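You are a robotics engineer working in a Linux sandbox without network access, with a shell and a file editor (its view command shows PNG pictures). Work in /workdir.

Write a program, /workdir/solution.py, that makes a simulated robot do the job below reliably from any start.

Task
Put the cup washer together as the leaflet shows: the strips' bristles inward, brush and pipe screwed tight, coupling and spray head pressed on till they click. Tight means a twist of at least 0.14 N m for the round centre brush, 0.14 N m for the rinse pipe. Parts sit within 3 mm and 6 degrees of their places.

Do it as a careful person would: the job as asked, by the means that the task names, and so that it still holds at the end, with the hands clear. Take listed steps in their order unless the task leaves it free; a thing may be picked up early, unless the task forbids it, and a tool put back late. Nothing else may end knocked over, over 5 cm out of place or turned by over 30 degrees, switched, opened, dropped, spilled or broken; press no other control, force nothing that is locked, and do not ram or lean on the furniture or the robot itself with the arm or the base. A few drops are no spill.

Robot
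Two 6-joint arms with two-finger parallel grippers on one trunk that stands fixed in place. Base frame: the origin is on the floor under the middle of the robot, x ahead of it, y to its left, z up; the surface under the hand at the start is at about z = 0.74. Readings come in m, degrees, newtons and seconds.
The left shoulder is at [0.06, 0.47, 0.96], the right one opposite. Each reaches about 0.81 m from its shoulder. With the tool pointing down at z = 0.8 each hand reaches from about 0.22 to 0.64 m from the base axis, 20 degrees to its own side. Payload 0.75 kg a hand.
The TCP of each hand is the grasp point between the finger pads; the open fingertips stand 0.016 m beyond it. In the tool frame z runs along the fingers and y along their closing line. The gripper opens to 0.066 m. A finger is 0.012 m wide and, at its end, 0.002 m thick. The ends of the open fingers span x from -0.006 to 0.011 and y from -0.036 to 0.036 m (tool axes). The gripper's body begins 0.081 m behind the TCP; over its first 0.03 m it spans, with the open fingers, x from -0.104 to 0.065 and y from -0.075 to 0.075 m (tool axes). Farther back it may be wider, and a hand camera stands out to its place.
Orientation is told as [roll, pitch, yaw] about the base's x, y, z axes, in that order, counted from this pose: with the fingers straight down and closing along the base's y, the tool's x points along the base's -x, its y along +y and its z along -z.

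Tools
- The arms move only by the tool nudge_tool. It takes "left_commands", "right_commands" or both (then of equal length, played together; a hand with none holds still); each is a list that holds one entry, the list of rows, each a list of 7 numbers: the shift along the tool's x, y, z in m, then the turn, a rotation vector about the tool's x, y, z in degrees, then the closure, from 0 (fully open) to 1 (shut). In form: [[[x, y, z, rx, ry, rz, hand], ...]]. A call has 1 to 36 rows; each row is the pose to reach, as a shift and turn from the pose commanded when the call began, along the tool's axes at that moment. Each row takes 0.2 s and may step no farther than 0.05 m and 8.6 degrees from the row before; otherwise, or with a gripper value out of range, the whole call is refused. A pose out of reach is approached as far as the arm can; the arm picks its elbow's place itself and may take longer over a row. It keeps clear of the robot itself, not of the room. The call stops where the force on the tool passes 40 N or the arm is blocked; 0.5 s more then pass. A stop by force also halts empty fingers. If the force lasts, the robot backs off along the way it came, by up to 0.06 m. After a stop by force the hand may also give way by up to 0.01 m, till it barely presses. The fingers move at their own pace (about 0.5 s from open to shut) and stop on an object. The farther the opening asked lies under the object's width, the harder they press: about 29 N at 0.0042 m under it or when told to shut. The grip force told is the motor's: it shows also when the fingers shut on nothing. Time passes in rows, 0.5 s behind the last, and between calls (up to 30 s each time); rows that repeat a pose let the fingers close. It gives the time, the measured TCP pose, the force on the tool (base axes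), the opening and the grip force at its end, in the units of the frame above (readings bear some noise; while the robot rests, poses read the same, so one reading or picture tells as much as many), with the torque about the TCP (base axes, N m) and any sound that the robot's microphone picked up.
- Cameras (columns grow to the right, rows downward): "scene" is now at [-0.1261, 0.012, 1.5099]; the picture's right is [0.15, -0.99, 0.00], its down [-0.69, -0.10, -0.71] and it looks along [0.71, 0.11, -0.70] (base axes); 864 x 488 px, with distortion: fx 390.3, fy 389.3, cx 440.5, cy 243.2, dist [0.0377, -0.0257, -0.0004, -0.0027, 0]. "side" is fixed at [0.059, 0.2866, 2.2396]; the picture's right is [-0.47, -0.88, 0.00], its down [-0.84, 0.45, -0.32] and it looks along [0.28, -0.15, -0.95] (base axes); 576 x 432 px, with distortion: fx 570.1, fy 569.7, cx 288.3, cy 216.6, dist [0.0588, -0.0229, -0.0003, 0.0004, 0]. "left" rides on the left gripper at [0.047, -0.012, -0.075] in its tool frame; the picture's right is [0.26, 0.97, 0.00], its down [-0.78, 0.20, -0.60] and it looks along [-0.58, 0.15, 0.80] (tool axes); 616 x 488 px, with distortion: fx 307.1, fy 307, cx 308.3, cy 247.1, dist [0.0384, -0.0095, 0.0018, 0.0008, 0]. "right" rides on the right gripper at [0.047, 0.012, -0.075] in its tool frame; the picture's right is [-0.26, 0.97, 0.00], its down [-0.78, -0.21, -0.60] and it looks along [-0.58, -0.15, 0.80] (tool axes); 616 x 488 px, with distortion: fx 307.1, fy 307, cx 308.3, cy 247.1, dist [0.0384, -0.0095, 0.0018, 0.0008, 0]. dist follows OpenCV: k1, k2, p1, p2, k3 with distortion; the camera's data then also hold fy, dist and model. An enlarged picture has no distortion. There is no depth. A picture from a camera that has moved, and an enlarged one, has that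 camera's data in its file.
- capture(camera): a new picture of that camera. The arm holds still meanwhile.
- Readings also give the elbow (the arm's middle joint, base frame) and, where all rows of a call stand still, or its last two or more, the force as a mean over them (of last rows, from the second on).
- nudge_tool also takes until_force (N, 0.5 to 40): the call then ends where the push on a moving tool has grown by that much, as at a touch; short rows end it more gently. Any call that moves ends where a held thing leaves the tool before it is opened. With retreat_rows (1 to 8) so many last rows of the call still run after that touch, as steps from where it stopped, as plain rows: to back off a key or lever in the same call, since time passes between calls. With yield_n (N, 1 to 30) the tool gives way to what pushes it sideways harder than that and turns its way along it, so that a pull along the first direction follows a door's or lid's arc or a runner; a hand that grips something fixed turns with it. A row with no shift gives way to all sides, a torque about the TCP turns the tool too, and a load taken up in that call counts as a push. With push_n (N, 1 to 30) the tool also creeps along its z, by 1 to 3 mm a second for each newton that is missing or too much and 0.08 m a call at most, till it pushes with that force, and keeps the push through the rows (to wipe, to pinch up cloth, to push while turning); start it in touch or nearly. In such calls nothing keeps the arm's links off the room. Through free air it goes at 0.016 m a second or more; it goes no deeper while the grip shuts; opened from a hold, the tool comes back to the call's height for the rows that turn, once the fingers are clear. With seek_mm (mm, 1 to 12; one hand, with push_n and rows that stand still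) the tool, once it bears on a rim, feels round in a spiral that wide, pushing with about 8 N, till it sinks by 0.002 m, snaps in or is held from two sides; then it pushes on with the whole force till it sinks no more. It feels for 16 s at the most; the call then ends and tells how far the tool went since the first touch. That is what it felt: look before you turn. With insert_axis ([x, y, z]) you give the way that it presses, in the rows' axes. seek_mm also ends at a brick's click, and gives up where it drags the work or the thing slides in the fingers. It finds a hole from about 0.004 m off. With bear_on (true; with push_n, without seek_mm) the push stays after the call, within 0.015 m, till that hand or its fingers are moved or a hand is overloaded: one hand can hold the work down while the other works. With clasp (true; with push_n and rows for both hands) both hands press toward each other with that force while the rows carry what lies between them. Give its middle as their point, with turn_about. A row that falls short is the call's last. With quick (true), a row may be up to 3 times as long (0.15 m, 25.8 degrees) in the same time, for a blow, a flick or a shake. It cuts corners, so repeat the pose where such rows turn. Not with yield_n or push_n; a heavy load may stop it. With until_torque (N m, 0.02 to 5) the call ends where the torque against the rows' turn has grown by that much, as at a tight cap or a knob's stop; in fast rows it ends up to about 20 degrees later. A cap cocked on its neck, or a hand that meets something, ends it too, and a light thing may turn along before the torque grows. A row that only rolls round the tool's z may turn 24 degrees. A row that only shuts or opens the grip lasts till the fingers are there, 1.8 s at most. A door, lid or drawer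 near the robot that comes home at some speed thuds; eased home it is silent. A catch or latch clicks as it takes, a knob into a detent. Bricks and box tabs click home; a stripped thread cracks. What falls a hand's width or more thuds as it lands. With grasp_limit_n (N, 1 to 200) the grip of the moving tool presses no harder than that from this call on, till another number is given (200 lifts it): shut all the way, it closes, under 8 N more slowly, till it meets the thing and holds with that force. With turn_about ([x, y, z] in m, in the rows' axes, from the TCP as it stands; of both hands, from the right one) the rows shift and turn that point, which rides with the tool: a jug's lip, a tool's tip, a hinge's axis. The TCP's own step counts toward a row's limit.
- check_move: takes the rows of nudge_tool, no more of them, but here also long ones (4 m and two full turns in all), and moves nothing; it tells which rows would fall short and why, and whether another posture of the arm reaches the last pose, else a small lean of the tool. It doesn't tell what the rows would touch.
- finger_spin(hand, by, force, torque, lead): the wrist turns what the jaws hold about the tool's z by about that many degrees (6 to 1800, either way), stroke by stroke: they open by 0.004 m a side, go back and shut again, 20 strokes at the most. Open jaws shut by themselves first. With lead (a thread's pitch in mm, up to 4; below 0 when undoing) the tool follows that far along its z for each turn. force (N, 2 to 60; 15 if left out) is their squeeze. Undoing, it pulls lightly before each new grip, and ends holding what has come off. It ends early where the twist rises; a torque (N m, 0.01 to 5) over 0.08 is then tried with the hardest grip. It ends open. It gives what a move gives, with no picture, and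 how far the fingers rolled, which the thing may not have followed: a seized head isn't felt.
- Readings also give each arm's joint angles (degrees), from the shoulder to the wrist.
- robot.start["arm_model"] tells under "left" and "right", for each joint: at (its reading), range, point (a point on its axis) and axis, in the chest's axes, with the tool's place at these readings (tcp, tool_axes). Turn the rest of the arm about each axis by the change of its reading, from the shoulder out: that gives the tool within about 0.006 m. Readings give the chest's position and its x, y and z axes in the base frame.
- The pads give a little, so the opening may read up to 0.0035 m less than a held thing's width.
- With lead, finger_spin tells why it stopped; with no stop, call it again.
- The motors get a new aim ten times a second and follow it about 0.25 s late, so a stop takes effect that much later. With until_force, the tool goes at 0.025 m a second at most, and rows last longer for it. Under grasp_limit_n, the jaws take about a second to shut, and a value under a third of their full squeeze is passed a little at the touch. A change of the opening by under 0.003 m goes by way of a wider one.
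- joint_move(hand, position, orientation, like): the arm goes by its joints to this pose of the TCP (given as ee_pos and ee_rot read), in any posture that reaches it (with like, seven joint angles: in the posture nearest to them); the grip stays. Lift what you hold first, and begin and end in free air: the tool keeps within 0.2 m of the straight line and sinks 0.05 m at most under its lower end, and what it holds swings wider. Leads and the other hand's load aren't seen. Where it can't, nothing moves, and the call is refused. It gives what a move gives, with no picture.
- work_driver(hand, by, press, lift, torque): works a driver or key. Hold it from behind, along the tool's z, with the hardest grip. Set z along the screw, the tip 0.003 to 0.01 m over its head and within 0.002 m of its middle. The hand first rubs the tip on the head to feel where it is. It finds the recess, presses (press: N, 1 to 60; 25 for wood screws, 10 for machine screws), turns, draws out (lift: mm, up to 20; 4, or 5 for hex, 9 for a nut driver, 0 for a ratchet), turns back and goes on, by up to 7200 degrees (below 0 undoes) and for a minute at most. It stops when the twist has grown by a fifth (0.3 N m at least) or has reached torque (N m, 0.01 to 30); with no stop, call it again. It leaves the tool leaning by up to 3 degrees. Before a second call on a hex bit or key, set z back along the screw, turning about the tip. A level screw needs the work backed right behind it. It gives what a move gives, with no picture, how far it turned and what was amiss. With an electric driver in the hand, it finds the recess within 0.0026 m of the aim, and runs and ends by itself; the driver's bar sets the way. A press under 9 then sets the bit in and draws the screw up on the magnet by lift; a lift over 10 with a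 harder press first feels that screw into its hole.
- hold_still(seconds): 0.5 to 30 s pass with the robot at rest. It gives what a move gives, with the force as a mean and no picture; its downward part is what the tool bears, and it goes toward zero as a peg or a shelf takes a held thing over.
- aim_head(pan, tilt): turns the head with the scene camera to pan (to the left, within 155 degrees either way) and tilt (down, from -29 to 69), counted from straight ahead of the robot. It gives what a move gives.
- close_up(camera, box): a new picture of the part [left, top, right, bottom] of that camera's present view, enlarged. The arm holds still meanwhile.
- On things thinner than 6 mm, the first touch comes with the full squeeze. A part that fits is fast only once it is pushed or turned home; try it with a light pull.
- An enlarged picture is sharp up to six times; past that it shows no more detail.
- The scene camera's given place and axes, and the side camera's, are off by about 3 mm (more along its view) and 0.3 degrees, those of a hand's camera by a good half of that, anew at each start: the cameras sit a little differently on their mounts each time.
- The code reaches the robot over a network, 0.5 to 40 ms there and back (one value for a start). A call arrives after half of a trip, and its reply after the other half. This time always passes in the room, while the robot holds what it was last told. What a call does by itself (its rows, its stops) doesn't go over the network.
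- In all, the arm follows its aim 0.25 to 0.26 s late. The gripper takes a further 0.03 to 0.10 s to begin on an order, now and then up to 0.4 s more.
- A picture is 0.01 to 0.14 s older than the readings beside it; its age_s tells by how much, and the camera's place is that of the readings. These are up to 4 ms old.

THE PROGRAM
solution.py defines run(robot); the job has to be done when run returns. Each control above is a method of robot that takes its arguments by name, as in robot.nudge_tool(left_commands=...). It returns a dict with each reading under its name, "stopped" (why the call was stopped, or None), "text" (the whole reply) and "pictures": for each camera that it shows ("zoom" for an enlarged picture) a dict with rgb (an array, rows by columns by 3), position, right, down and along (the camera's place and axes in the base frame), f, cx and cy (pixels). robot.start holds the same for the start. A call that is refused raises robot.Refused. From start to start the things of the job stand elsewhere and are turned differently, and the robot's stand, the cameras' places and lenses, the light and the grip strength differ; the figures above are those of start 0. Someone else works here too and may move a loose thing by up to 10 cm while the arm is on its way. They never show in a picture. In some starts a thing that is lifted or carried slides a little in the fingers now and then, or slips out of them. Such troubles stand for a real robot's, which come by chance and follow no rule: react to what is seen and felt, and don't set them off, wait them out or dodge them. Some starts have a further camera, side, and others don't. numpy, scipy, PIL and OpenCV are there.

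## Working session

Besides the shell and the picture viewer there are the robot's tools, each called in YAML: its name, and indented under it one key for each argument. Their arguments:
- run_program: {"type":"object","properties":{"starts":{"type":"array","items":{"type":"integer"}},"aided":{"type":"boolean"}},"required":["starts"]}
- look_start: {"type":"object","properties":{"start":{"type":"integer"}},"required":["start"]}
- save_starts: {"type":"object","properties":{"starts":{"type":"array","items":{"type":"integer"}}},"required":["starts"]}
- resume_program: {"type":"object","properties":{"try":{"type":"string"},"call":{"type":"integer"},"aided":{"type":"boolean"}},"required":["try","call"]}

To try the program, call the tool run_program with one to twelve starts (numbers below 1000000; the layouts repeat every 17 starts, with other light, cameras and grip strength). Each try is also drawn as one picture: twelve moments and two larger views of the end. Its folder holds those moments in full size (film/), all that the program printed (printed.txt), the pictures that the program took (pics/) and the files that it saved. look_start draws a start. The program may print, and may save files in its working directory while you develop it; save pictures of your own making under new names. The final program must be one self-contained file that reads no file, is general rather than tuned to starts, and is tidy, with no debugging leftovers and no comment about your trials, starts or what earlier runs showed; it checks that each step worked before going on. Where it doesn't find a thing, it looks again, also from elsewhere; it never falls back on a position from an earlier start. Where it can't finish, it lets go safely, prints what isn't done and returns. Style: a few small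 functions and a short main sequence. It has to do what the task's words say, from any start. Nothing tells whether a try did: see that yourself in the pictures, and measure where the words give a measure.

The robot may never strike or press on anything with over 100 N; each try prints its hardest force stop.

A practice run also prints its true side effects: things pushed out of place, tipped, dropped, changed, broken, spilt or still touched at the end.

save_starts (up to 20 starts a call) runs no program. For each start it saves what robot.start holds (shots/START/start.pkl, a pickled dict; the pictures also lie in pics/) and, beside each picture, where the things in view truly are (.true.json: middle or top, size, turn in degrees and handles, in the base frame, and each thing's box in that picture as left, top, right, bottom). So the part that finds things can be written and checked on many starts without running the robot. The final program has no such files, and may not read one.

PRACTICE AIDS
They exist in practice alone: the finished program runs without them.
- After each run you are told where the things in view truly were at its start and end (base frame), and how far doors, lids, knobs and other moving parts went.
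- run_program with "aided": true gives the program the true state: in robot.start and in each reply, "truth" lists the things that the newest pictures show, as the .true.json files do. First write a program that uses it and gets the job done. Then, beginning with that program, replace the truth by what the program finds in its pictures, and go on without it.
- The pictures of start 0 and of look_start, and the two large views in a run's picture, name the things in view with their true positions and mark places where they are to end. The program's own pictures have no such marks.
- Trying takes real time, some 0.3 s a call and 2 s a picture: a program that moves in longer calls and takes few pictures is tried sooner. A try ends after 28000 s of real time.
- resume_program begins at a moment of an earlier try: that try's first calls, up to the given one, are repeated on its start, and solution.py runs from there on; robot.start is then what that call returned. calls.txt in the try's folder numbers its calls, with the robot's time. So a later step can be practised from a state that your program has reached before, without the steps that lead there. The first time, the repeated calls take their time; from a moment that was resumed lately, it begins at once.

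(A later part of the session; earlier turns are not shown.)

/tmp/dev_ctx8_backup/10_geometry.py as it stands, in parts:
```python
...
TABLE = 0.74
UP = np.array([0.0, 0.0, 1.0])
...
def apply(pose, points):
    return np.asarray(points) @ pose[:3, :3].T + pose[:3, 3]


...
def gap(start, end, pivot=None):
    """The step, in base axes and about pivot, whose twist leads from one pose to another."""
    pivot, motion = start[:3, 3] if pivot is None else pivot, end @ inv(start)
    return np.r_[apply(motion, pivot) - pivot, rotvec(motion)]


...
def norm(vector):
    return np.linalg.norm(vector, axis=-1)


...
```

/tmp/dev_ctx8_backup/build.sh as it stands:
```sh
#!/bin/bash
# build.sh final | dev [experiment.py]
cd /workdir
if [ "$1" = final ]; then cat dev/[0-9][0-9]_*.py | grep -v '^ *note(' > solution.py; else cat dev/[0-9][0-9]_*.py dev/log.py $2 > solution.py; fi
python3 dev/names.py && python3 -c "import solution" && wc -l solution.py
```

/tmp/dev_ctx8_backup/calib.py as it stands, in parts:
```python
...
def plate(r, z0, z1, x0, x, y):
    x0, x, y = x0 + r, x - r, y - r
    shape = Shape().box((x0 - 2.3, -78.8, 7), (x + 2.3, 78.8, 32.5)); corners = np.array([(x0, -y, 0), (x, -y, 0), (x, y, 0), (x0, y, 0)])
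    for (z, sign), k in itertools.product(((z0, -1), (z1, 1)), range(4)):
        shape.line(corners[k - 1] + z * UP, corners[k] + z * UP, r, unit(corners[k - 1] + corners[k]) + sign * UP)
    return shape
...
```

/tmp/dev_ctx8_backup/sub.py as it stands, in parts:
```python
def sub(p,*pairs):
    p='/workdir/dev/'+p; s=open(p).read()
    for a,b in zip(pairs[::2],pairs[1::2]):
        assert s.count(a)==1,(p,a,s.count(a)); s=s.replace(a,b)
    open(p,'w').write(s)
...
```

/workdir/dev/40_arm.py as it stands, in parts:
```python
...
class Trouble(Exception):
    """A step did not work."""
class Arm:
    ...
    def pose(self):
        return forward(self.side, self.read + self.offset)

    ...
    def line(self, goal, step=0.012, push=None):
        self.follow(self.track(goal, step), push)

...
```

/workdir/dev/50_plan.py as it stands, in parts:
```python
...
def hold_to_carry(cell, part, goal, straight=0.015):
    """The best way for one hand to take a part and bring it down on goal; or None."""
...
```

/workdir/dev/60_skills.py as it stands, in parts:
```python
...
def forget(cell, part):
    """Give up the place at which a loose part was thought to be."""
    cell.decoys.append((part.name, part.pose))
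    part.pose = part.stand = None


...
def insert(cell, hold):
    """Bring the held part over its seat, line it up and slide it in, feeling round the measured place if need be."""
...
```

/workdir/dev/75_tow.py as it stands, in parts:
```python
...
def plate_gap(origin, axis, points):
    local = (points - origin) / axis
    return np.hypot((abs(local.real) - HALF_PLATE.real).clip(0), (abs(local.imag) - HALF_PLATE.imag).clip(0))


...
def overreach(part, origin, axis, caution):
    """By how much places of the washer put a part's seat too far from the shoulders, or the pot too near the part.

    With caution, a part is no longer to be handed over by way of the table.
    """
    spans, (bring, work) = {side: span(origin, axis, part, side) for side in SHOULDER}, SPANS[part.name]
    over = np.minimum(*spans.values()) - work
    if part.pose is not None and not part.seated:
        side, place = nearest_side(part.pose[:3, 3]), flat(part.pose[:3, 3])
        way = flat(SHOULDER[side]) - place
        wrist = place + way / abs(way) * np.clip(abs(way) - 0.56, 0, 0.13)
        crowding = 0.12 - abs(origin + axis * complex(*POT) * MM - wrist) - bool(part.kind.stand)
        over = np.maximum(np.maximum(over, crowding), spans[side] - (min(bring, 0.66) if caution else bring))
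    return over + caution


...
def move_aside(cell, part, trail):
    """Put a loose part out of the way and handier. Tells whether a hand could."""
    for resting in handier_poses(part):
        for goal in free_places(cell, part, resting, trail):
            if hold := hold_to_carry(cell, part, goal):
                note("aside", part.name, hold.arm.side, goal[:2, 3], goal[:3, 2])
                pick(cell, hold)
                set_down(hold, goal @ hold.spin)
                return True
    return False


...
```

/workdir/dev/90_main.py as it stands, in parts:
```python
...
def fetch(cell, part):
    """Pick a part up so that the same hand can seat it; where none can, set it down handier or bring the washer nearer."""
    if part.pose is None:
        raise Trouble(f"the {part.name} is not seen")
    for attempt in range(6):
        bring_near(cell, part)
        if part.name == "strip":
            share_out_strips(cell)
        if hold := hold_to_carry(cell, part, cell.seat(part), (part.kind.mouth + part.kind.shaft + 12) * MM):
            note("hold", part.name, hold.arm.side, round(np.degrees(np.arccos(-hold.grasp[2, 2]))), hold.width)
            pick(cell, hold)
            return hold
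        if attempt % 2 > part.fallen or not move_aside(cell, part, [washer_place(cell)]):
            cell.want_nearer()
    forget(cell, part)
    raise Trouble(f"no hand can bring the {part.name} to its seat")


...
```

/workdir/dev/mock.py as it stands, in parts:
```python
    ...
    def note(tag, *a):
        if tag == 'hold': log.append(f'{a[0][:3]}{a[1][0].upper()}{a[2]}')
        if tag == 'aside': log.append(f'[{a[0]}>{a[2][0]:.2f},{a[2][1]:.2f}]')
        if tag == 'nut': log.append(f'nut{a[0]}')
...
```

```bash
cd /workdir && cat dev/55_find.py
```

```text
# ---------------------------------------------------------------- finding things on the table

PITCH = 0.004
CERTAIN, SURE, LIKELY = 0.97, 0.85, 0.68  # scores of a recognised part
GRID = np.stack(np.meshgrid(np.arange(0.16, 0.86, PITCH), np.arange(-0.52, 0.68, PITCH), TABLE, indexing="ij"), -1)[:, :, 0]
TONES = {  # the shades of each tone: redness, blueness and brightness against the table's wood
    "wood": [(0, 0.02, -0.2)], "grey": [(-0.22, 0.28, 0)], "dark": [(-0.25, 0.3, -1.35)], "red": [(0.8, 0.18, -0.88)],
    "orange": [(0.45, -0.24, -0.76), (0.25, -0.35, -0.3)], "green": [(-0.85, -0.17, -0.15)],
    "yellow": [(-0.1, -0.35, 0), (0, -0.5, -0.15), (0.18, -0.7, -0.36), (0.18, -0.42, -0.6), (0, -0.95, 0), (-0.14, -0.7, 0.28)],
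}
MARKS = {  # points of each part by their tone, the large parts first
    "ring": {"grey": 57 * ring_of(8) + 32 * UP},
    "brush": {"red": np.outer((132, 145), UP), "dark": np.outer((25, 50, 75), UP)},
    "strip": {"grey": np.outer((126, 135), UP), "dark": [(12, 0, 35), (12, 0, 65), (12, 0, 95)]},
    "rest": {"green": np.vstack([22 * ring_of(4), 38 * ring_of(4)]) + 4 * UP},
    "pipe": {"yellow": np.outer((0, 4, 8), UP)},
    "coupling": {"yellow": np.outer((0, 10, 20, 30, 45), UP)},
    "cage": {"orange": np.outer((0, 6, 12, 18), UP), "grey": np.outer((38,), UP)},
    "head": {"yellow": np.outer((2, 10, 18), UP)},
    "sieve": {"grey": np.vstack([np.outer((12, 24), UP), 10 * ring_of(4) + 4 * UP])},
    "sleeve": {"grey": np.vstack([np.outer((0, 6), UP), 10 * ring_of(4) + 24 * UP])},
}
FALLEN = {"cage": (90, 180), "sieve": (111,), "coupling": (103,), "brush": (90,), "strip": (-90, 90), "pipe": (93,),
          "sleeve": (90,), "head": (90, 180)}  # the pitches at which a part can lie


def is_blue(colours):
    red, green, blue = np.moveaxis(colours.astype(float), -1, 0)
    return (blue > 1.45 * red + 4) & (blue > green)


def washer_outline(view, mounted):
    """Likely poses of the washer, from the largest blue patch in a view of the whole table."""
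    mask = is_blue(cv2.resize(view.rgb, view.size // 3, interpolation=cv2.INTER_AREA)).astype(np.uint8)
    mask = cv2.morphologyEx(mask, cv2.MORPH_CLOSE, np.ones((3, 3)))
    count, labels, stats, middles = cv2.connectedComponentsWithStats(cv2.morphologyEx(mask, cv2.MORPH_OPEN, np.ones((3, 3))))
    if count < 2:
        return []
    largest = 1 + stats[1:, cv2.CC_STAT_AREA].argmax()
    mask, middle, guesses = labels == largest, view.on_plane(3 * middles[largest], TABLE + 0.05), []

    def blue_of(pose):
        covers = [view.silhouette(part.shape, pose @ part.seat, 3) for part in mounted if part.name == "ring"]
        return view.silhouette(WASHER, pose, 3) > sum(covers)

    for yaw in range(0, 360, 10):
        pose = shift(*middle[:2], TABLE) @ turn(z=yaw)
        if blue_of(pose).any():
            pose = shift(*(middle - view.on_plane(3 * np.argwhere(blue_of(pose)).mean(0)[::-1], TABLE + 0.05))) @ pose
            guesses.append(((blue_of(pose) & mask).sum() / (blue_of(pose) | mask).sum(), pose))
    return [pose for _, pose in sorted(guesses, key=lambda guess: -guess[0])[:6]]


def find_washer(cell):
    """Measure the washer's place with the head camera, looking for it anew if it is not where it was."""
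    rig, mounted = cell.rig, [part for part in cell.parts if part.seated]
    rig.doubt(0.002)
    for tilt in (50, 44, 56, 50):
        if rig.state[-1].any() and rig.lock(rig.look("scene", around(WASHER, rig.washer, 0.06)), cell.hands() + cell.bodies()):
            return
        park_both(cell)
        cell.robot.aim_head(pan=0, tilt=tilt)
        view, fits = rig.look("scene"), []
        for pose in washer_outline(view, mounted):
            others = [(part.shape, pose @ part.seat) for part in mounted]
            fits.append(fit(rig.shape, pose, view, doubt_of([20, 20, 0, 0, 0, 8]), pose[:3, 3], others,
                            spreads=(9, 9, 6, 6, 4, 3, 2, 1.5)))
        if fits:
            rig.place_washer(max(fits, key=lambda result: result.share).pose)
    raise Trouble("the washer is not seen")


def around(shape, pose, margin):
    return np.vstack([shape.corners(pose) + margin * step for step in ring_of(4)])


def likeness(view):
    """For each tone, a picture of how well the view's pixels match it."""
    pixels = view.project(GRID[35:135:2, 40:245:2])
    colours = sample(view.blurred(0.7), pixels)[view.frames(pixels)] + 12
    warmth = colours[:, 0] / colours[:, 2]
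    wood = np.median(colours[warmth >= np.percentile(warmth, 30)], 0)
    red, green, blue = np.moveaxis(np.log((view.blurred(0.7) + 12) / wood), -1, 0)
    tones = np.dstack([red - green, blue - green, green])
    match = {name: np.exp(-0.5 * np.min([norm((tones - shade) / (0.16, 0.16, 0.6)) for shade in shades], 0) ** 2)
             for name, shades in TONES.items()}
    total = sum(match.values()) + 0.02
    akin = {"orange": match["yellow"], "yellow": match["orange"]}
    return {name: (value / (total - akin.get(name, 0))).astype(np.float32) for name, value in match.items()}


def covered(view, bodies):
    """The pixels that show these bodies."""
    mask = sum((view.silhouette(shape, pose) for shape, pose in bodies), np.zeros(view.size[::-1], np.uint8))
    return cv2.dilate(mask, np.ones((7, 7))) > 0


def grounded(part, pose):
    """The pose, turned like this one, in which the part touches the level of the origin."""
    pose = shift(*-pose[:3, 3]) @ pose
    return shift(z=-part.shape.corners(pose)[:, 2].min()) @ pose


def restings(part, fallen):
    """The ways in which a part can rest on the table, each turned about the vertical as often as makes a difference."""
    ways = [[turn(z=yaw) @ shift(z=part.kind.stand * MM) for yaw in range(0, 360 // part.kind.folds, 15)]]
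    for pitch in FALLEN.get(part.name, ()) if fallen else ():
        ways.append([turn(z=yaw) @ grounded(part, turn(y=pitch)) for yaw in range(0, 1 if pitch == 180 else 360, 20)])
    return ways


def tone_score(part, view, match, pose, places, glare):
    """How well the tones at a part's marks, and not those beside it, match for a pose shifted to each place.

    Glare turns the wood grey, so grey beside a part counts only by that share.
    """
    def matched(tone, points):
        pixels = view.project(places + points[:, None, None])
        return np.array([sample(match[tone], table) for table in pixels]) * view.frames(pixels)

    marks = {tone: apply(pose, MM * np.array(points)) for tone, points in MARKS[part.name].items()}
    main, aside = next(iter(marks)), (part.radius + 0.008) * unit(np.cross(pose[:3, 2], view.pose[:3, 2]))
    beside = matched(main, marks[main].mean(0) + np.array([aside, -aside])).mean(0) * (glare if main == "grey" else 0.9)
    return np.vstack([matched(tone, points) for tone, points in marks.items()]).mean(0) - beside


def edge_score(part, view, pose, places):
    """How well the part's edges match for a pose shifted to each place."""
    middle = view.on_plane(view.size / 2, TABLE)
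    points, _, normals = visible_edges(part.shape, shift(*middle) @ pose, view)
    pick = np.linspace(0, len(points), 50, endpoint=False).astype(int)
    return view.agreement(view.project(places[:, None] + points[pick] - middle), normals[pick], 2.0).mean(1) if len(points) else 0


def guesses(cell, part, view, match, poses):
    """A few places on the table or the washer's deck, with a turn among the poses, where the part may be."""
    on_deck = WASHER.distance(apply(inv(cell.rig.washer), GRID + 0.02 * UP)) < 0
    ground = GRID + DECK * MM * UP * on_deck[..., None]
    scores = np.zeros((len(poses), *GRID.shape[:2]))
    for score, pose in zip(scores, poses):
        allowed = cell.table if pose[2, 2] < 0.7 else ~on_deck | (part.kind.stand == 0)
        tones = tone_score(part, view, match, pose, ground, 0.55) * allowed
        likely = tones >= max(np.percentile(tones, 85), min(tones.max(), 0.15))
        score[likely] = tones[likely] + 2 * edge_score(part, view, pose, ground[likely])
    best, turns = scores.max(0), scores.argmax(0)
    peaks = map(tuple, np.argwhere((best == cv2.dilate(best, np.ones((7, 7)))) & (best > 0.3)))
    return [shift(*ground[peak]) @ poses[turns[peak]] for peak in sorted(peaks, key=lambda peak: -best[peak])[:6]]


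def loose_doubt(part, pose, reach):
    """The doubt and the pivot for fitting a loose part that is within about reach millimetres of a pose."""
    lean = 2 if pose[2, 3] > TABLE + 0.008 else 0.2
    yaw = 6 if part.kind.folds < 24 or pose[2, 2] < 0.7 else 0
    return doubt_of([reach, reach, 1.5 + part.kind.stand / 8, lean, lean, yaw]), apply(pose, part.kind.tips * MM * UP)


def bristle_shade(pose, view):
    """How much darker than a strip's upper end the picture is where its bristles would show."""
    bar, bristles = (view.silhouette(Shape().hull(cloud / MM), pose) > 0 for cloud in SHAPES["strip"].clouds)
    shown = bristles & ~bar if apply(inv(pose), view.pose[:3, 3])[0] < 0 else bristles
    end = sample(view.blurred(1.0), view.project(apply(pose, [[0.132 * UP]]))).sum()
    return np.log((0.8 * end + 30) / (view.blurred(1.0)[shown].sum(-1) + 30)).sum() / (bristles.sum() + 1)


def looks_like_top(part, end, view):
    """Whether the end of a part at this pose is the cage's white lid or the head's closed crown."""
    radius = 0.011 if part.name == "cage" else 0.0095
    colours = sample(view.blurred(0.7), view.project(apply(end, [[0 * UP, *radius * ring_of(12)]])))[0] + 1
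    paleness, brightness = colours.min(1) / colours.max(1), colours.sum(1)
    if part.name == "cage":
        return paleness[0] > min(np.percentile(paleness[1:], 25) + 0.15, 0.78)
    return brightness[0] > 0.58 * np.median(brightness[1:])


def right_way_round(part, pose, view):
    """The edges of some parts look alike when they are turned round: the pose as their tones tell it."""
    if part.name == "strip" and bristle_shade(pose @ turn(z=180), view) > bristle_shade(pose, view) + 0.1:
        return pose @ turn(z=180)
    facing = unit(view.pose[:3, 3] - pose[:3, 3]) @ pose[:3, 2]
    if part.name in ("cage", "head") and abs(facing) > 0.3:
        top = pose @ shift(z=0.038 if part.name == "cage" else 0.022)
        if looks_like_top(part, top if facing > 0 else pose, view) != (facing > 0):
            return top @ turn(y=180)
    return pose


def is_embedded(cell, part, pose):
    """Whether a small part at this pose, away from its seat, would have its core inside something else."""
    core = apply(pose, MM * np.outer((5, 10, 15), UP))
    inside = any(shape.distance(apply(inv(place), core)).min() < -0.003 for shape, place in cell.solids(part))
    return inside and not part.kind.stand and norm((pose - cell.seat(part))[:3, 3]) > 0.012


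def recognise(cell, part, pose, view, match):
    """Fit a loose part near a pose. Returns how sure that is, by its edges and tones, and the fitted pose."""
    pose, fallen = right_way_round(part, pose, view) if part.name == "strip" else pose, pose[2, 2] < 0.7
    setting = part.shape, pose, view, *loose_doubt(part, pose, 4 + fallen), cell.solids(part)
    found = search(*setting) if fallen else fit(*setting, spreads=(5, 4, 3, 2, 1.5, 1.5))
    tones = tone_score(part, view, match, found.pose, np.zeros((1, 1, 3)), 0.25).item()
    shown = view.shows(part.shape.corners(found.pose), cell.solids(part)).mean()
    decoy = any(name == part.name and norm(apply(other - found.pose, (0 * UP, 0.02 * UP))).max() < 0.008 for name, other in cell.decoys)
    odd = 0.3 * (decoy or is_embedded(cell, part, found.pose)) + 0.08 * fallen + max(0.25 - tones, 0)
    score = found.share * min(1.5 * shown, 1) + min(tones, 0.6) / 2 - odd
    note("guess", view, part.shape, found.pose, found.share, part.name, tones, shown, score)
    return score, found.pose


def detect(cell, part, views, fallen, least):
    """The pose of a part that scores at least so much in one of the (view, likeness) pairs; or None."""
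    found, known = [], [(other.shape, other.pose) for other in cell.loose() if other.pose is not None]
    for view, match in views:
        taken = covered(view, known)
        match = {tone: np.where(taken, np.minimum(match[tone], 0.25), match[tone]) for tone in MARKS[part.name]}
        poses = [pose for poses in restings(part, fallen) for pose in guesses(cell, part, view, match, poses)]
        found += [recognise(cell, part, pose, view, match) for pose in poses + [cell.seat(part)] * fallen]
    score, pose = max(found, key=lambda option: option[0], default=(0, None))
    return pose if score > least else None


def lookout(cell, arm, point):
    """A hand camera's view of the table around a point, which also calibrates that arm."""
    way = unit((point - SHOULDER[arm.side]) * (1, 1, 0))
    arm.follow(swing(arm, raised(arm.side, tool_at(point - 0.14 * way, bearing(way), 12), ALOFT - point[2])))
    view = cell.rig.look(arm.side)
    cell.rig.lock(view, cell.bodies())
    park(arm)
    return view


def lookouts(cell):
    """Views from the empty hands: of the washer, of what it hides from the head, and of the table's front."""
    washer = cell.rig.washer[:3, 3]
    for point in (washer, washer + (0.2, 0, 0), np.array([0.3, 0, TABLE])):
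        for arm in cell.arms.values():
            if not arm.hold:
                yield lookout(cell, arm, point)


def measure_room(cell, views):
    """For each point of the grid, how far it is from anything but bare table, the washer and the loose parts."""
    bare = np.zeros(GRID.shape[:2], np.uint8)
    for view, match in views:
        known = covered(view, [(WASHER, cell.rig.washer), *cell.bodies()])
        pixels = view.project(GRID)
        bare |= (sample(np.maximum(match["wood"], known), pixels) > 0.35) & view.frames(pixels)
    bare = cv2.morphologyEx(bare, cv2.MORPH_CLOSE, np.ones((5, 5)))
    for shape, pose in (part.stand for part in cell.parts if part.stand):
        bare[shape.distance(apply(inv(pose), GRID + MM * UP)) < 0] = 0
    return PITCH * cv2.distanceTransform(bare, cv2.DIST_L2, 5)


def place_found(cell, part, pose):
    part.pose = pose
    if pose is not None and part.kind.stand and not part.fallen and norm((pose - cell.seat(part))[:2, 3]) > 0.015:
        part.stand = Shape().tube(36, 0, 34 if part.name == "strip" else 16), shift(*pose[:2, 3], TABLE)


def is_gone(cell, part, views):
    """Whether the views look on the part's place and do not show it there."""
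    middle = part.shape.corners(part.pose).mean(0, keepdims=True)
    scores = [recognise(cell, part, part.pose, *pair)[0] for pair in views if pair[0].shows(middle, cell.solids(part))[0]]
    return max(scores, default=1) < LIKELY - 0.05


def find_missing(cell, parts, views, fallen, least):
    """Look in the views for those parts whose place is not known. Tells whether all are known now."""
    for part in parts:
        if part.pose is None:
            place_found(cell, part, detect(cell, part, views, fallen, least))
    return all(part.pose is not None for part in parts)


def survey(cell, fallen=False):
    """Find the washer, the loose parts and the free room: from the head and, for what is missing, from the hands."""
    find_washer(cell)
    held = [arm.hold.part for arm in cell.arms.values() if arm.hold]
    parts = [part for name in MARKS for part in cell.loose() if part.name == name and part not in held]
    tiles = [[(x, y, z) for x, z in ((0.22, TABLE), (0.75, TABLE + 0.18)) for y in ys] for ys in ((0, 0.6), (-0.46, 0.14))]
    views = [(view, likeness(view)) for view in (cell.rig.look("scene", tile) for tile in tiles)]
    for part in parts:
        if part.pose is not None and is_gone(cell, part, views):
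            part.pose = None
    if not any(find_missing(cell, parts, views, fallen, least) for least in (CERTAIN, SURE)):
        for view in lookouts(cell):
            views.append((view, likeness(view)))
            if find_missing(cell, parts, views[-1:], fallen, SURE):
                break
        find_missing(cell, parts, views, fallen, LIKELY)
    cell.room = measure_room(cell, views[:len(tiles)])
    cell.table |= cell.room > 0
```

```bash
cd /workdir && cat dev/40_arm.py dev/45_rig.py dev/70_fasten.py
```

```text
# ---------------------------------------------------------------- moving an arm

OPENING = 0.066
NO_PUSH = np.zeros(3)


class Trouble(Exception):
    """A step did not work."""


class Arm:
    """One soft arm. Its poses are true ones: the readings plus the joints' estimated offsets."""

    def __init__(self, robot, side):
        self.robot, self.side = robot, side
        self.offset, self.bias, self.closure, self.clicked, self.hold = np.zeros(6), np.zeros(6), 0.0, False, None
        self.home = tool_at((0.28, np.copysign(0.55, SHOULDER[side][1]), 1.08), np.copysign(20, SHOULDER[side][1]), 0)
        self.update(robot.start)
        self.aim = self.read + give(side, self.read, NO_PUSH)

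    def update(self, reply):
        self.reply, self.read = reply, inverse(self.side, pose_read(reply, self.side))
        self.width = reply[self.side + "_gripper_width"]
        self.clicked = "snap" in reply["text"] or self.clicked and "heard: pop" not in reply["text"]

    @property
    def pose(self):
        return forward(self.side, self.read + self.offset)

    def reset(self, pose):
        """Go to a pose by the joints, after which the commanded pose is known exactly."""
        angles = Rotation.from_matrix((pose @ DOWN)[:3, :3]).as_euler("xyz", degrees=True)
        self.update(self.robot.joint_move(hand=self.side, position=pose[:3, 3].tolist(), orientation=angles.tolist()))
        self.aim = inverse(self.side, pose)

    def send(self, aims, **options):
        """Play commanded joint angles as rows, with rows between where the steps are too long."""
        rows = []
        for before, aim in zip([self.aim, *aims], aims):
            poses = [forward(self.side, q) for q in np.linspace(before, aim, 13 if norm(aim - before) > 9 else 2)]
            steps = np.array([gap(a, b) for a, b in zip(poses, poses[1:])])
            count = max(norm(steps[:, :3]).max() / 0.046, norm(steps[:, 3:]).max() / 8.2) * len(steps)
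            rows += list(np.linspace(before, aim, int(count) + 2)[1:])
        for first in range(0, len(rows), 36):
            steps = [inv(forward(self.side, self.aim)) @ forward(self.side, q) for q in rows[first:first + 36]]
            commands = [[[*step[:3, 3].tolist(), *rotvec(step).tolist(), self.closure] for step in steps]]
            self.update(self.robot.nudge_tool(**{self.side + "_commands": commands}, **options))
            self.aim = rows[first:first + 36][-1]
            if "meet the robot" in self.reply["text"]:
                self.aim = self.read + give(self.side, self.read, NO_PUSH)
                raise Trouble("the arm would meet the robot")
            if self.reply["stopped"]:
                self.aim = self.read + give(self.side, self.read, NO_PUSH)
                if "until_torque" in options:
                    return
                raise Trouble(self.reply["stopped"])

    def follow(self, path, push=None):
        """Lead the joints along a path of true angles, aiming ahead by what weight, friction and a push take.

        Without a push the hand is in free air, and what the joints fall short teaches the bias.
        """
        path, aims = np.array(path) - self.offset, []
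        for before, q in zip([self.read, *path], path):
            way = np.clip((q - before) / 0.1, -1, 1)
            rest = q + give(self.side, q, NO_PUSH if push is None else push) + self.bias
            aims.append(rest + DRAG * way)
        self.send(aims + [aims[-1]] * 2 + [rest])
        if push is None:
            self.bias += 0.4 * np.clip(path[-1] - self.read, -1, 1) * np.abs(way)

    def track(self, goal, step=0.012):
        """The joint angles along the straight way to a pose."""
        start, way = self.pose, gap(self.pose, goal)
        count = int(max(norm(way[:3]) / step, norm(way[3:]) / 6)) + 1
        return [inverse(self.side, twist(way * (k + 1) / count, start[:3, 3]) @ start) for k in range(count)]

    def line(self, goal, step=0.012, push=None):
        self.follow(self.track(goal, step), push)

    def settle(self, goal, within=0.0012, tries=3):
        """Go to a pose, and again while the hand ends too far from it. Returns how far; height counts half."""
        for _ in range(tries):
            self.line(goal)
            if (miss := norm(gap(self.pose, goal)[:3] * (1, 1, 0.5))) < within:
                break
        return miss

    def press(self, force, depth=0.001):
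        """Push down with this force, from where the hand stands."""
        self.line(shift(z=-depth) @ self.pose, push=-force * UP)

    def relax(self):
        self.follow([self.read + self.offset], NO_PUSH)

    def grip(self, opening, limit=200):
        self.closure = float(np.clip(1 - opening / OPENING, 0, 1))
        self.send([self.aim] * 3, grasp_limit_n=limit)


# ---------------------------------------------------------------- cameras and calibration

SEEN = 0.38  # the least share of its edges by which a thing counts as seen
BLOCKS = {"left": [1, 1, 1.5, 3, 3, 3], "right": [1, 1, 1.5, 3, 3, 3],
          "left camera": [0.001] * 3 + [0.2] * 3, "right camera": [0.001] * 3 + [0.2] * 3,
          "scene camera": [0.003, 0.003, 0.005, 0.3, 0.3, 0.3], "washer": [0, 0, 0.0003, 0, 0, 0]}


class Rig:
    """The cameras, with a Kalman filter for the joints' offsets, the cameras' mounts and the washer's place."""

    def __init__(self, robot, arms):
        self.robot, self.arms = robot, arms
        self.state, self.covariance = np.zeros((len(BLOCKS), 6)), np.diag(np.ravel(list(BLOCKS.values())) ** 2)
        self.lenses = {name: View(robot.start["pictures"][name]) for name in ("left", "right", "scene")}
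        self.shape = WASHER
        self.mounts = {side: inv(pose_read(robot.start, side)) @ self.lenses[side].pose for side in arms}

    @property
    def washer(self):
        return shift(z=TABLE) @ shift(*self.state[-1, :3]) @ turn(*self.state[-1, 3:])

    def doubt(self, distance):
        """Allow for the washer to have slid by about this much."""
        self.covariance[-6:, -6:] += np.diag([distance, distance, 0, 0, 0, 300 * distance]) ** 2

    def place_washer(self, pose):
        self.state[-1, [0, 1, 5]] = *pose[:2, 3], bearing(pose[:3, 0])
        self.doubt(0.01)

    def true_camera(self, name, given, state):
        block = dict(zip(BLOCKS, state))
        if name in self.arms:
            read = self.arms[name].read
            given = forward(name, read + block[name]) @ inv(forward(name, read)) @ given
        return given @ twist(block[name + " camera"], np.zeros(3))

    def camera_in_hand(self, side):
        return self.mounts[side] @ twist(dict(zip(BLOCKS, self.state))[side + " camera"], np.zeros(3))

    def look(self, name, points=None, least=0.25):
        """An enlarged picture of some points, or of all that the camera sees."""
        lens = self.lenses[name]
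        if name in self.arms:
            lens.pose = self.arms[name].pose @ self.mounts[name]
        middle, half = lens.size / 2, lens.size / 2
        if points is not None:
            pixels = lens.project(points).clip(0, lens.size)
            half = half * np.clip((np.ptp(pixels, axis=0) / lens.size).max(), least, 1)
            middle = np.clip((pixels.min(0) + pixels.max(0)) / 2, half, lens.size - half)
        box = np.r_[middle - half, middle + half].round().astype(int).tolist()
        view = View(self.robot.close_up(camera=name, box=box)["pictures"]["zoom"])
        view.name = name
        view.pose = lens.pose = self.true_camera(name, view.given, self.state)
        if name in self.arms:
            view.hand = hand_shape(self.arms[name].width), inv(self.mounts[name])
        return view

    def expect(self, view):
        """How the washer's pose in the view, as a step about the camera, depends on the filter's state."""
        def seen(state):
            washer = shift(z=TABLE) @ shift(*state[-1, :3]) @ turn(*state[-1, 3:])
            return view.pose @ inv(self.true_camera(view.name, view.given, state)) @ washer
        steps = 1e-4 * np.eye(self.state.size).reshape(-1, *self.state.shape)
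        return np.array([gap(self.washer, seen(self.state + step), view.pose[:3, 3]) for step in steps]).T / 1e-4

    def learn(self, slopes, surprise, noise):
        """Update the filter; a great surprise means that the washer has slid."""
        if surprise @ np.linalg.solve(slopes @ self.covariance @ slopes.T + noise, surprise) > 25:
            note("surprise", surprise)
            self.doubt(0.01)
        gain = self.covariance @ slopes.T @ np.linalg.inv(slopes @ self.covariance @ slopes.T + noise)
        self.state += (gain @ surprise).reshape(self.state.shape)
        self.covariance -= gain @ slopes @ self.covariance
        self.covariance[:12, :12] += 0.02 ** 2 * np.eye(12)
        self.arms["left"].offset, self.arms["right"].offset = self.state[:2]

    def lock(self, view, others=()):
        """Fit the washer in a view, learn from it and set the view's pose by it; view.doubt is about the camera."""
        eye, slopes = view.pose[:3, 3], self.expect(view)
        wobble = doubt_of([0.8] * 3 + [0.25] * 3) * (1 if view.name in self.arms else 0.02)
        view.doubt = slopes @ self.covariance @ slopes.T + wobble
        found = search(self.shape, self.washer, view, 2.25 * np.diag(np.diag(view.doubt)), eye, others)
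        note("lock", view, self.shape, found.pose, found.share)
        if found.share > SEEN:
            self.learn(slopes, gap(self.washer, found.pose, eye), found.doubt + wobble)
            view.pose, view.doubt = self.washer @ inv(found.pose) @ view.pose, found.doubt
        return found.share > SEEN


# ---------------------------------------------------------------- pressing and screwing

CLICKING, THREADED = ("coupling", "head"), ("brush", "pipe")
TWIST = 0.28  # N m at which the fingers are to slip on a tight part
ROLL = 150


def press_home(hold):
    """Press the held part down, harder each time, till it clicks or the hand strays. Tells whether it clicked."""
    arm, start = hold.arm, hold.arm.pose
    for force in (8, 13, 18, 23):
        strayed = gap(start, arm.pose)
        if arm.clicked or norm(strayed[:2]) > 0.004 or norm(strayed[3:]) > 3:
            break
        arm.press(force)
        note("pressed", force, gap(start, arm.pose), arm.clicked)
    return arm.clicked


def holds_fast(hold):
    """Try the held part with a light pull."""
    arm = hold.arm
    arm.relax()
    start = arm.pose
    arm.press(-5, -0.002)
    fast = arm.pose[2, 3] - start[2, 3] < 0.003 and "heard: pop" not in arm.reply["text"]
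    note("pulled", gap(start, arm.pose))
    slide(arm, start)
    return fast


def click(cell, part):
    """Take a seated part afresh, as upright as may be, and press it on."""
    hold = hold_to_move(cell, part)
    if not hold:
        cell.want_nearer()
        raise Trouble(f"the {part.name} is out of reach")
    take(cell, hold)
    part.seated = press_home(hold) or holds_fast(hold)
    let_go(hold)
    if not part.seated:
        raise Trouble(f"the {part.name} does not click")


def hold_upright(cell, part):
    """A hold along a seated part's axis, with the wrist rolled back for a long stroke."""
    side, grasp = nearest_side(part.pose[:3, 3]), pinch(part.kind.tips * MM * UP, 0, 0) @ shift(x=0.003)
    start = forward(side, np.r_[inverse(side, part.pose @ grasp)[:5], -ROLL])
    if norm(gap(start, part.pose @ grasp)[:3]) > 0.001 or leeway(side, shift(z=0.01) @ start) < 0:
        cell.want_nearer()
        raise Trouble(f"the {part.name} is out of reach for screwing")
    part.pose = start @ inv(grasp)
    return Hold(cell.arms[side], part, grasp, part.kind.width * MM, np.eye(4))


def screw(cell, part):
    """Turn a seated part by strokes of the wrist till two in a row meet its stop, and see that it has gone down."""
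    hold = hold_upright(cell, part)
    arm, squeeze, stops = hold.arm, 2 * TWIST / hold.width, []
    take(cell, hold, squeeze)
    start = arm.pose
    while True:
        arm.send([np.r_[arm.aim[:5], ROLL]], until_torque=0.1)
        note("stroke", round(arm.read[5]), gap(start, arm.pose)[:3] * 1e3, arm.width, arm.reply[arm.side + "_moment"], bool(arm.reply["stopped"]))
        stops.append(bool(arm.reply["stopped"]))
        if stops[-2:] == [True, True] or len(stops) == 8:
            break
        arm.grip(hold.width + GAPE / 2)
        arm.follow([inverse(arm.side, start)])
        if norm(gap(arm.pose, start)[:3]) > 0.0015:
            arm.settle(start, 0.0015)
        arm.grip(0, squeeze)
    let_go(hold)
    if not inspect(cell, part, shift(z=-part.kind.home * MM) @ part.seat, (arm.side, "scene")):
        raise Trouble(f"the {part.name} is not screwed down")
    park(arm)
    arm.reset(arm.home)


def tighten_nut(cell, pipe):
    """The pipe is too thin for a firm twist: turn it by its nut till the fingers slip."""
    for angle in (30, 20, 12):
        nut = cell.fixture("nut")
        motion = twist(np.r_[0, 0, 0, 0, 0, -angle], nut.pose[:3, 3])
        if hold := hold_to_move(cell, nut, motion, cell.solids(pipe)):
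            note("nut", angle)
            take(cell, hold, 2 * TWIST / hold.width)
            hold.arm.line(twist(np.r_[0, 0, 0, 0, 0, -angle], nut.pose[:3, 3]) @ hold.arm.pose, push=NO_PUSH)
            note("turned", hold.arm.reply[hold.arm.side + "_moment"])
            let_go(hold)
            return
    note("nut", 0)
    cell.want_nearer()
    raise Trouble("the pipe's nut is out of reach")


def fasten(cell, part):
    part.pose = cell.seat(part)
    if part.name in THREADED:
        screw(cell, part)
    else:
        click(cell, part)
    if part.name == "pipe":
        tighten_nut(cell, part)
```

```bash
cd /workdir && export OMP_NUM_THREADS=1 OPENBLAS_NUM_THREADS=1 && cat dev/sub.py && grep -n "DECK" dev/25_shapes.py | head -3 && python3 - <<'E'
import sys; sys.path.insert(0,'dev')
from sub import *
sub('dev/90_main.py', '''    forget(cell, part)
    raise Trouble(f"no hand''', '''    if part.fallen:
        forget(cell, part)
    raise Trouble(f"no hand''')
sub('dev/75_tow.py', '''        over = np.maximum(np.maximum(over, crowding), spans[side]''', '''        if part.pose[2, 3] < TABLE + 0.025:
            crowding = np.maximum(crowding, 0.015 - plate_gap(origin, axis, place))
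        over = np.maximum(np.maximum(over, crowding), spans[side]''',
'''or the pot too near the part.''', '''or the washer too near the part.''',
'''            if hold := hold_to_carry(cell, part, goal):
                note("aside"''', '''            if not is_near(goal, part.pose, 0.015) and (hold := hold_to_carry(cell, part, goal)):
                note("aside"''')
sub('dev/55_find.py', '''name == part.name and norm(apply(other - found.pose, (0 * UP, 0.02 * UP))).max() < 0.008 for''', '''name == part.name and is_near(other, found.pose, 0.008) for''',
'''def recognise(''', '''def is_near(pose, other, distance):
    """Whether two poses of a part put the foot of its axis in about the same place."""
    return norm(apply(pose - other, (0 * UP, 0.02 * UP))).max() < distance


def recognise(''')
sub('dev/40_arm.py', '''        for _ in range(tries):
            self.line(goal)
            if (miss := norm(gap(self.pose, goal)[:3] * (1, 1, 0.5))) < within:
                break
        return miss''', '''        miss = np.inf
        for _ in range(tries):
            self.line(goal)
            before, miss = miss, norm(gap(self.pose, goal)[:3] * (1, 1, 0.5))
            if miss < within or miss > max(0.9 * before, 0.005):
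                break
        return miss''',
'''Go to a pose, and again while the hand ends too far from it. Returns how far; height counts half.''', '''Go to a pose, and again while the hand ends too far from it and is not blocked. Returns how far; height counts half.''')
E
dev/build.sh dev && timeout 560 python3 dev/mock.py 0 1 2 3 4 5 6 7 2>&1 | tail -30
```

```text
def sub(p,*pairs):
    p='/workdir/dev/'+p; s=open(p).read()
    for a,b in zip(pairs[::2],pairs[1::2]):
        assert s.count(a)==1,(p,a,s.count(a)); s=s.replace(a,b)
    open(p,'w').write(s)
def between(p,a,b,new):
    p='/workdir/dev/'+p; s=open(p).read(); i=s.index(a); j=s.index(b,i+1) if b else len(s); open(p,'w').write(s[:i]+new+s[j:])
4:DECK = 34
8:    shape = Shape().box((-146.8, -78.8, 7), (146.8, 78.8, DECK - 1.2))
12:    shape.drum(64, DECK, 154, POT, 60).circle(11, 40, POT)
2021 solution.py
0 13s pot 0.48,0.10 yaw -175: cagL20 sieL30 couL0 <socketL20 2cm -1d> <bossL10 10cm -1d> bruR50 <bossL10 4cm -5d> <socketL10 6cm 0d> strL15 strL20 strL5 strL5 rinL0 <socketL30 6cm 7d> pipR20 nut20 sleR30 resR20 heaL20
1 6s pot 0.38,0.06 yaw -104: cagR40 sieR0 couR20 <socketR10 10cm -20d> bruR30 <bossR10 2cm -1d> strL15 strL30 strL25 strL35 rinL0 pipR0 nut30 sleR40 resR10 heaR10
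2 36s pot 0.46,-0.05 yaw 129: [head>0.29,-0.14] [cage>0.28,0.16] [coupling>0.34,0.28] <bossL20 12cm 28d> cagL20 sieR30 couL0 <bossL10 6cm 13d> bruR20 [ring>0.34,0.40] <bossL10 10cm -14d> <socketL10 6cm -4d> <bossL10 10cm -8d> <bossL10 2cm 1d> strL5 strL20 strL5 strL20 rinL0 <bossL10 4cm 0d> <bossL10 10cm 11d> pipR20 nut30 sleR30 resR45 heaR20
3 9s pot 0.43,0.10 yaw -116: cagR10 sieR10 <socketR20 8cm -13d> couR30 <socketR20 8cm -16d> bruR45 strL20 strL5 strL20 strL5 rinL0 pipR0 nut30 sleL30 resR10 heaR0
4 6s pot 0.41,0.08 yaw -104: cagR10 sieR20 couR10 <socketR20 10cm -15d> bruR40 strL5 strL10 strL5 strL20 rinL0 pipR0 nut30 sleR40 resR10 heaR30
5 13s pot 0.43,0.09 yaw -95: cagL40 sieR0 [coupling>0.28,-0.04] [head>0.28,0.03] <socketR20 8cm -10d> couR0 bruR45 strL10 strL20 strL10 strL10 rinL0 pipR10 nut20 sleR40 resR10 heaR10
6 12s pot 0.40,0.08 yaw -96: cagR20 sieR10 [coupling>0.30,0.02] couR20 [sleeve>0.28,-0.30] [head>0.48,-0.27] <socketR20 12cm 3d> <socketR10 12cm 13d> bruR10 <bossR10 12cm 4d> strL5 strL5 strL15 strL20 rinL0 pipR0 nut20 sleR30 resR10 heaR0
7 17s pot 0.48,0.11 yaw -175: cagR40 sieL0 couR0 <socketL20 6cm 5d> <socketL10 8cm 9d> bruR50 [ring>0.44,0.34] <bossL10 4cm -2d> <socketL10 6cm -0d> strL5 strL10 strL20 strL30 rinL0 <socketL30 4cm 5d> pipR20 nut20 sleR30 resR30 heaR30Traceback (most recent call last):
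  File "<stdin>", line 3, in <module>
  File "/workdir/dev/sub.py", line 2, in sub
    p='/workdir/dev/'+p; s=open(p).read()
                           ~~~~^^^
FileNotFoundError: [Errno 2] No such file or directory: '/workdir/dev/dev/90_main.py'
```

```bash
cd /workdir && export OMP_NUM_THREADS=1 OPENBLAS_NUM_THREADS=1 && python3 - <<'E'
import sys; sys.path.insert(0,'dev')
from sub import *
sub('90_main.py', '''    forget(cell, part)
    raise Trouble(f"no hand''', '''    if part.fallen:
        forget(cell, part)
    raise Trouble(f"no hand''')
sub('75_tow.py', '''        over = np.maximum(np.maximum(over, crowding), spans[side]''', '''        if part.pose[2, 3] < TABLE + 0.025:
            crowding = np.maximum(crowding, 0.015 - plate_gap(origin, axis, place))
        over = np.maximum(np.maximum(over, crowding), spans[side]''',
'''or the pot too near the part.''', '''or the washer too near the part.''',
'''            if hold := hold_to_carry(cell, part, goal):
                note("aside"''', '''            if not is_near(goal, part.pose, 0.015) and (hold := hold_to_carry(cell, part, goal)):
                note("aside"''')
sub('55_find.py', '''name == part.name and norm(apply(other - found.pose, (0 * UP, 0.02 * UP))).max() < 0.008 for''', '''name == part.name and is_near(other, found.pose, 0.008) for''',
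'''def recognise(''', '''def is_near(pose, other, distance):
    """Whether two poses of a part put the foot of its axis in about the same place."""
    return norm(apply(pose - other, (0 * UP, 0.02 * UP))).max() < distance


def recognise(''')
sub('40_arm.py', '''        for _ in range(tries):
            self.line(goal)
            if (miss := norm(gap(self.pose, goal)[:3] * (1, 1, 0.5))) < within:
                break
        return miss''', '''        miss = np.inf
        for _ in range(tries):
            self.line(goal)
            before, miss = miss, norm(gap(self.pose, goal)[:3] * (1, 1, 0.5))
            if miss < within or miss > max(0.9 * before, 0.005):
                break
        return miss''',
'''Go to a pose, and again while the hand ends too far from it. Returns how far; height counts half.''', '''Go to a pose, and again while the hand ends too far off and is not blocked. Returns how far; height counts half.''')
E
dev/build.sh dev && (timeout 280 python3 dev/mock.py 0 1 2 3 4 5 6 7 > /tmp/m1.txt 2>&1 & timeout 280 python3 dev/mock.py 8 9 10 11 12 13 14 15 16 > /tmp/m2.txt 2>&1; wait; cat /tmp/m1.txt /tmp/m2.txt)
```

```text
2031 solution.py
0 19s pot 0.48,0.10 yaw -175: cagL20 sieL30 couL0 <socketL20 2cm -1d> <bossL10 10cm -1d> bruR50 <bossL10 4cm -5d> <socketL10 6cm 0d> strL15 strL20 strL5 strL5 rinL0 <socketL30 6cm 7d> pipR20 nut20 sleR30 resR20 heaL20
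1 10s pot 0.38,0.06 yaw -104: cagR40 sieR0 couR20 <socketR10 10cm -20d> bruR30 <bossR10 2cm -1d> strL15 strL30 strL25 strL35 rinL0 pipR0 nut30 sleR40 resR10 heaR10
2 64s pot 0.43,-0.08 yaw 116: [cage>0.29,0.14] [head>0.28,-0.03] <bossL20 10cm 19d> <nippleL0 6cm 11d> cagL20 sieR30 couL0 bruR20 [ring>0.34,0.40] <bossL10 4cm 3d> <bossL10 2cm 2d> <bossL10 10cm -12d> <bossL10 6cm 2d> <socketL10 4cm -8d> <socketL20 6cm -5d> <bossL10 10cm -3d> <socketL10 2cm 1d> <bossL10 8cm -6d> strL5 strL15 strL5 strL20 rinL0 <bossL10 4cm 3d> <bossL10 4cm 3d> <bossL10 8cm 4d> pipR20 nut30 sleR30 resR10 heaL10
3 10s pot 0.43,0.10 yaw -116: cagR10 sieR10 <socketR20 8cm -13d> couR30 <socketR20 8cm -16d> bruR45 strL20 strL5 strL20 strL5 rinL0 pipR0 nut30 sleL30 resR10 heaR0
4 8s pot 0.41,0.08 yaw -104: cagR10 sieR20 couR10 <socketR20 10cm -15d> bruR40 strL5 strL10 strL5 strL20 rinL0 pipR0 nut30 sleR40 resR10 heaR30
5 15s pot 0.43,0.10 yaw -116: cagL40 sieR0 <nippleR20 6cm -14d> couR10 [head>0.27,0.04] <socketR20 10cm -17d> bruR45 strL5 strL20 strL5 strL20 rinL0 pipR10 nut30 sleR40 resR10 heaR0
6 12s pot 0.45,0.13 yaw -134: cagR20 sieR10 [coupling>0.30,0.02] couR20 [ring>0.39,0.33] <socketR30 12cm -19d> <socketL10 8cm 7d> bruR50 <bossR10 4cm -6d> strL5 strL5 strL20 strL20 rinL0 pipR10 nut30 sleR30 resR10 heaR10
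7 18s pot 0.48,0.11 yaw -175: cagR40 sieL0 couR0 <socketL20 6cm 5d> <socketL10 8cm 9d> bruR50 [ring>0.44,0.34] <bossL10 4cm -2d> <socketL10 6cm -0d> strL5 strL10 strL20 strL30 rinL0 <socketL30 4cm 5d> pipR20 nut20 sleR30 resR30 heaR30
8 17s pot 0.38,0.12 yaw -82: cagL30 [coupling>0.27,-0.15] [rest>0.39,-0.17] <socketL10 12cm 3d> sieL20 couR10 bruR45 strL10 strL5 strL5 strL5 rinL0 pipR0 nut12 sleR30 resR10 heaR10
9 11s pot 0.41,0.08 yaw -78: [rest>0.30,-0.20] <socketR20 4cm 7d> <socketR20 4cm -0d> cagL30 sieR10 [coupling>0.28,-0.00] couR10 bruR40 strL5 strL5 strL10 strL20 rinL0 pipR0 nut20 sleR30 resR10 heaR10
10 35s pot 0.46,0.05 yaw -88: [cage>0.39,0.03] cagL20 [sieve>0.39,0.03] sieL0 couL20 <bossL20 10cm 1d> <couplingR20 12cm 29d> <bossL30 4cm 7d> <socketL20 10cm 16d> <socketR30 6cm 12d> <couplingR30 10cm 19d> <socketR20 10cm 6d> <socketR20 2cm -5d> bruR45 <bossR10 2cm -2d> [ring>0.46,0.44] <socketR20 4cm -7d> <bossR30 12cm 8d> strL5 strL5 strL10 strL10 rinL0 <bossR30 10cm -7d> <bossR20 6cm 0d> pipR20 nut12 sleR45 resR10 heaR10
11 23s pot 0.48,0.14 yaw -161: cagR60 sieL0 couL0 <bossL10 8cm 6d> <bossL10 8cm -20d> <bossL10 8cm 19d> <bossL10 2cm -5d> <socketL10 2cm 4d> bruR50 <bossL10 4cm 3d> <socketL10 4cm -5d> <socketL10 4cm 1d> strL15 strL20 strL10 strL15 rinL0 <socketL30 4cm 7d> pipR20 nut30 sleR30 resR30 heaR30
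12 28s pot 0.48,0.11 yaw -170: cagL40 sieR30 couL10 [sleeve>0.47,0.24] <socketL20 12cm 15d> <bossL10 4cm -0d> bruR50 [sleeve>0.51,0.30] <bossL10 4cm -5d> <socketL10 4cm 6d> <bossL10 2cm -4d> <socketL10 2cm 2d> strL15 strL20 strL15 strL30 rinL0 <socketL30 4cm 3d> pipR20 nut30 sleL30 resR20 heaR20
13 20s pot 0.40,-0.11 yaw 109: [cage>0.27,-0.14] <bossL30 12cm 23d> [cage>0.28,0.02] cagL40 [sieve>0.28,0.02] sieL10 couR40 bruR20 <socketL30 6cm 9d> <socketL10 8cm 17d> strL5 strL20 strL15 strL5 rinL0 <socketL30 8cm 11d> <bossL0 12cm -3d> <bossL10 8cm 9d> pipR10 nut30 sleR30 resR10 heaR10
14 11s pot 0.42,0.09 yaw -113: cagR20 sieR0 [sleeve>0.29,-0.18] <bossR20 8cm -17d> couR30 bruR45 <socketR20 6cm -10d> strL20 strL10 strL10 strL20 rinL0 pipR0 nut30 sleR30 resR10 heaR0
15 24s pot 0.36,-0.05 yaw -26: [coupling>0.29,0.21] <socketR45 2cm 4d> <nippleL30 10cm 22d> cagR50 <nippleL0 4cm 6d> [sieve>0.27,-0.08] sieL10 couL0 bruR30 strL15 strL20 strL20 strL25 rinL0 <bossL20 8cm -20d> <socketR40 10cm -21d> <bossR20 4cm -10d> <socketR30 2cm 1d> <socketR30 4cm -3d> <socketR30 10cm 11d> <bossR30 8cm -19d> <socketR30 2cm 0d> <bossR20 4cm -9d> <socketR30 2cm -3d> pipR10 nut30 sleR40 resR10 heaR10
16 13s pot 0.35,0.15 yaw -88: cagL10 sieL10 <nippleL30 6cm -15d> couL30 <socketL20 4cm -7d> <socketL20 4cm 5d> <bossR10 4cm 9d> <bossR20 2cm -1d> <socketL20 6cm 7d> bruL45 strL5 strL5 strL5 strL5 rinL0 pipR0 nut30 sleR30 resR10 heaR10
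```

```bash
cd /workdir && export OMP_NUM_THREADS=1 OPENBLAS_NUM_THREADS=1 && python3 - <<'E'
import sys; sys.path.insert(0,'dev')
from sub import *
sub('75_tow.py', '''        if part.pose[2, 3] < TABLE + 0.025:''', '''        if caution and part.pose[2, 3] < TABLE + 0.025:''',
'''    With caution, a part is no longer to be handed over by way of the table.''', '''    With caution, a part is no longer to be handed over by way of the table, nor to stand close by the plate.''')
E
dev/build.sh dev && (timeout 280 python3 dev/mock.py 2 5 6 > /tmp/m1.txt 2>&1 & timeout 280 python3 dev/mock.py 10 15 > /tmp/m2.txt 2>&1; wait; cat /tmp/m1.txt /tmp/m2.txt)
```

```text
2031 solution.py
2 38s pot 0.46,-0.05 yaw 129: [head>0.29,-0.14] [cage>0.28,0.16] [coupling>0.34,0.28] <bossL20 12cm 28d> cagL20 sieR30 couL0 <bossL10 6cm 13d> bruR20 [ring>0.34,0.40] <bossL10 10cm -14d> <socketL10 6cm -4d> <bossL10 10cm -8d> <bossL10 2cm 1d> strL5 strL20 strL5 strL20 rinL0 <bossL10 4cm 0d> <bossL10 10cm 11d> pipR20 nut30 sleR30 resR45 heaR20
5 12s pot 0.43,0.09 yaw -95: cagL40 sieR0 [coupling>0.28,-0.04] [head>0.28,0.03] <socketR20 8cm -10d> couR0 bruR45 strL10 strL20 strL10 strL10 rinL0 pipR10 nut20 sleR40 resR10 heaR10
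6 12s pot 0.40,0.08 yaw -96: cagR20 sieR10 [coupling>0.30,0.02] couR20 [sleeve>0.28,-0.30] [head>0.48,-0.27] <socketR20 12cm 3d> <socketR10 12cm 13d> bruR10 <bossR10 12cm 4d> strL5 strL5 strL15 strL20 rinL0 pipR0 nut20 sleR30 resR10 heaR0
10 36s pot 0.46,0.05 yaw -88: [cage>0.39,0.03] cagL20 [sieve>0.39,0.03] sieL0 couL20 <bossL20 10cm 1d> <couplingR20 12cm 29d> <bossL30 4cm 7d> <socketL20 10cm 16d> <socketR30 6cm 12d> <couplingR30 10cm 19d> <socketR20 10cm 6d> <socketR20 2cm -5d> bruR45 <bossR10 2cm -2d> [ring>0.46,0.44] <socketR20 4cm -7d> <bossR30 12cm 8d> strL5 strL5 strL10 strL10 rinL0 <bossR30 10cm -7d> <bossR20 6cm 0d> pipR20 nut12 sleR45 resR10 heaR10
15 13s pot 0.36,0.04 yaw -49: [cage>0.29,-0.15] [sieve>0.32,-0.23] [coupling>0.27,-0.05] <socketR30 10cm -22d> cagR10 sieR10 <bossR30 8cm -17d> <socketR10 4cm -9d> couR20 bruR30 strL15 strL20 strL20 strL25 rinL0 <socketR30 2cm 1d> pipR10 nut30 sleR40 resR10 heaR10
```

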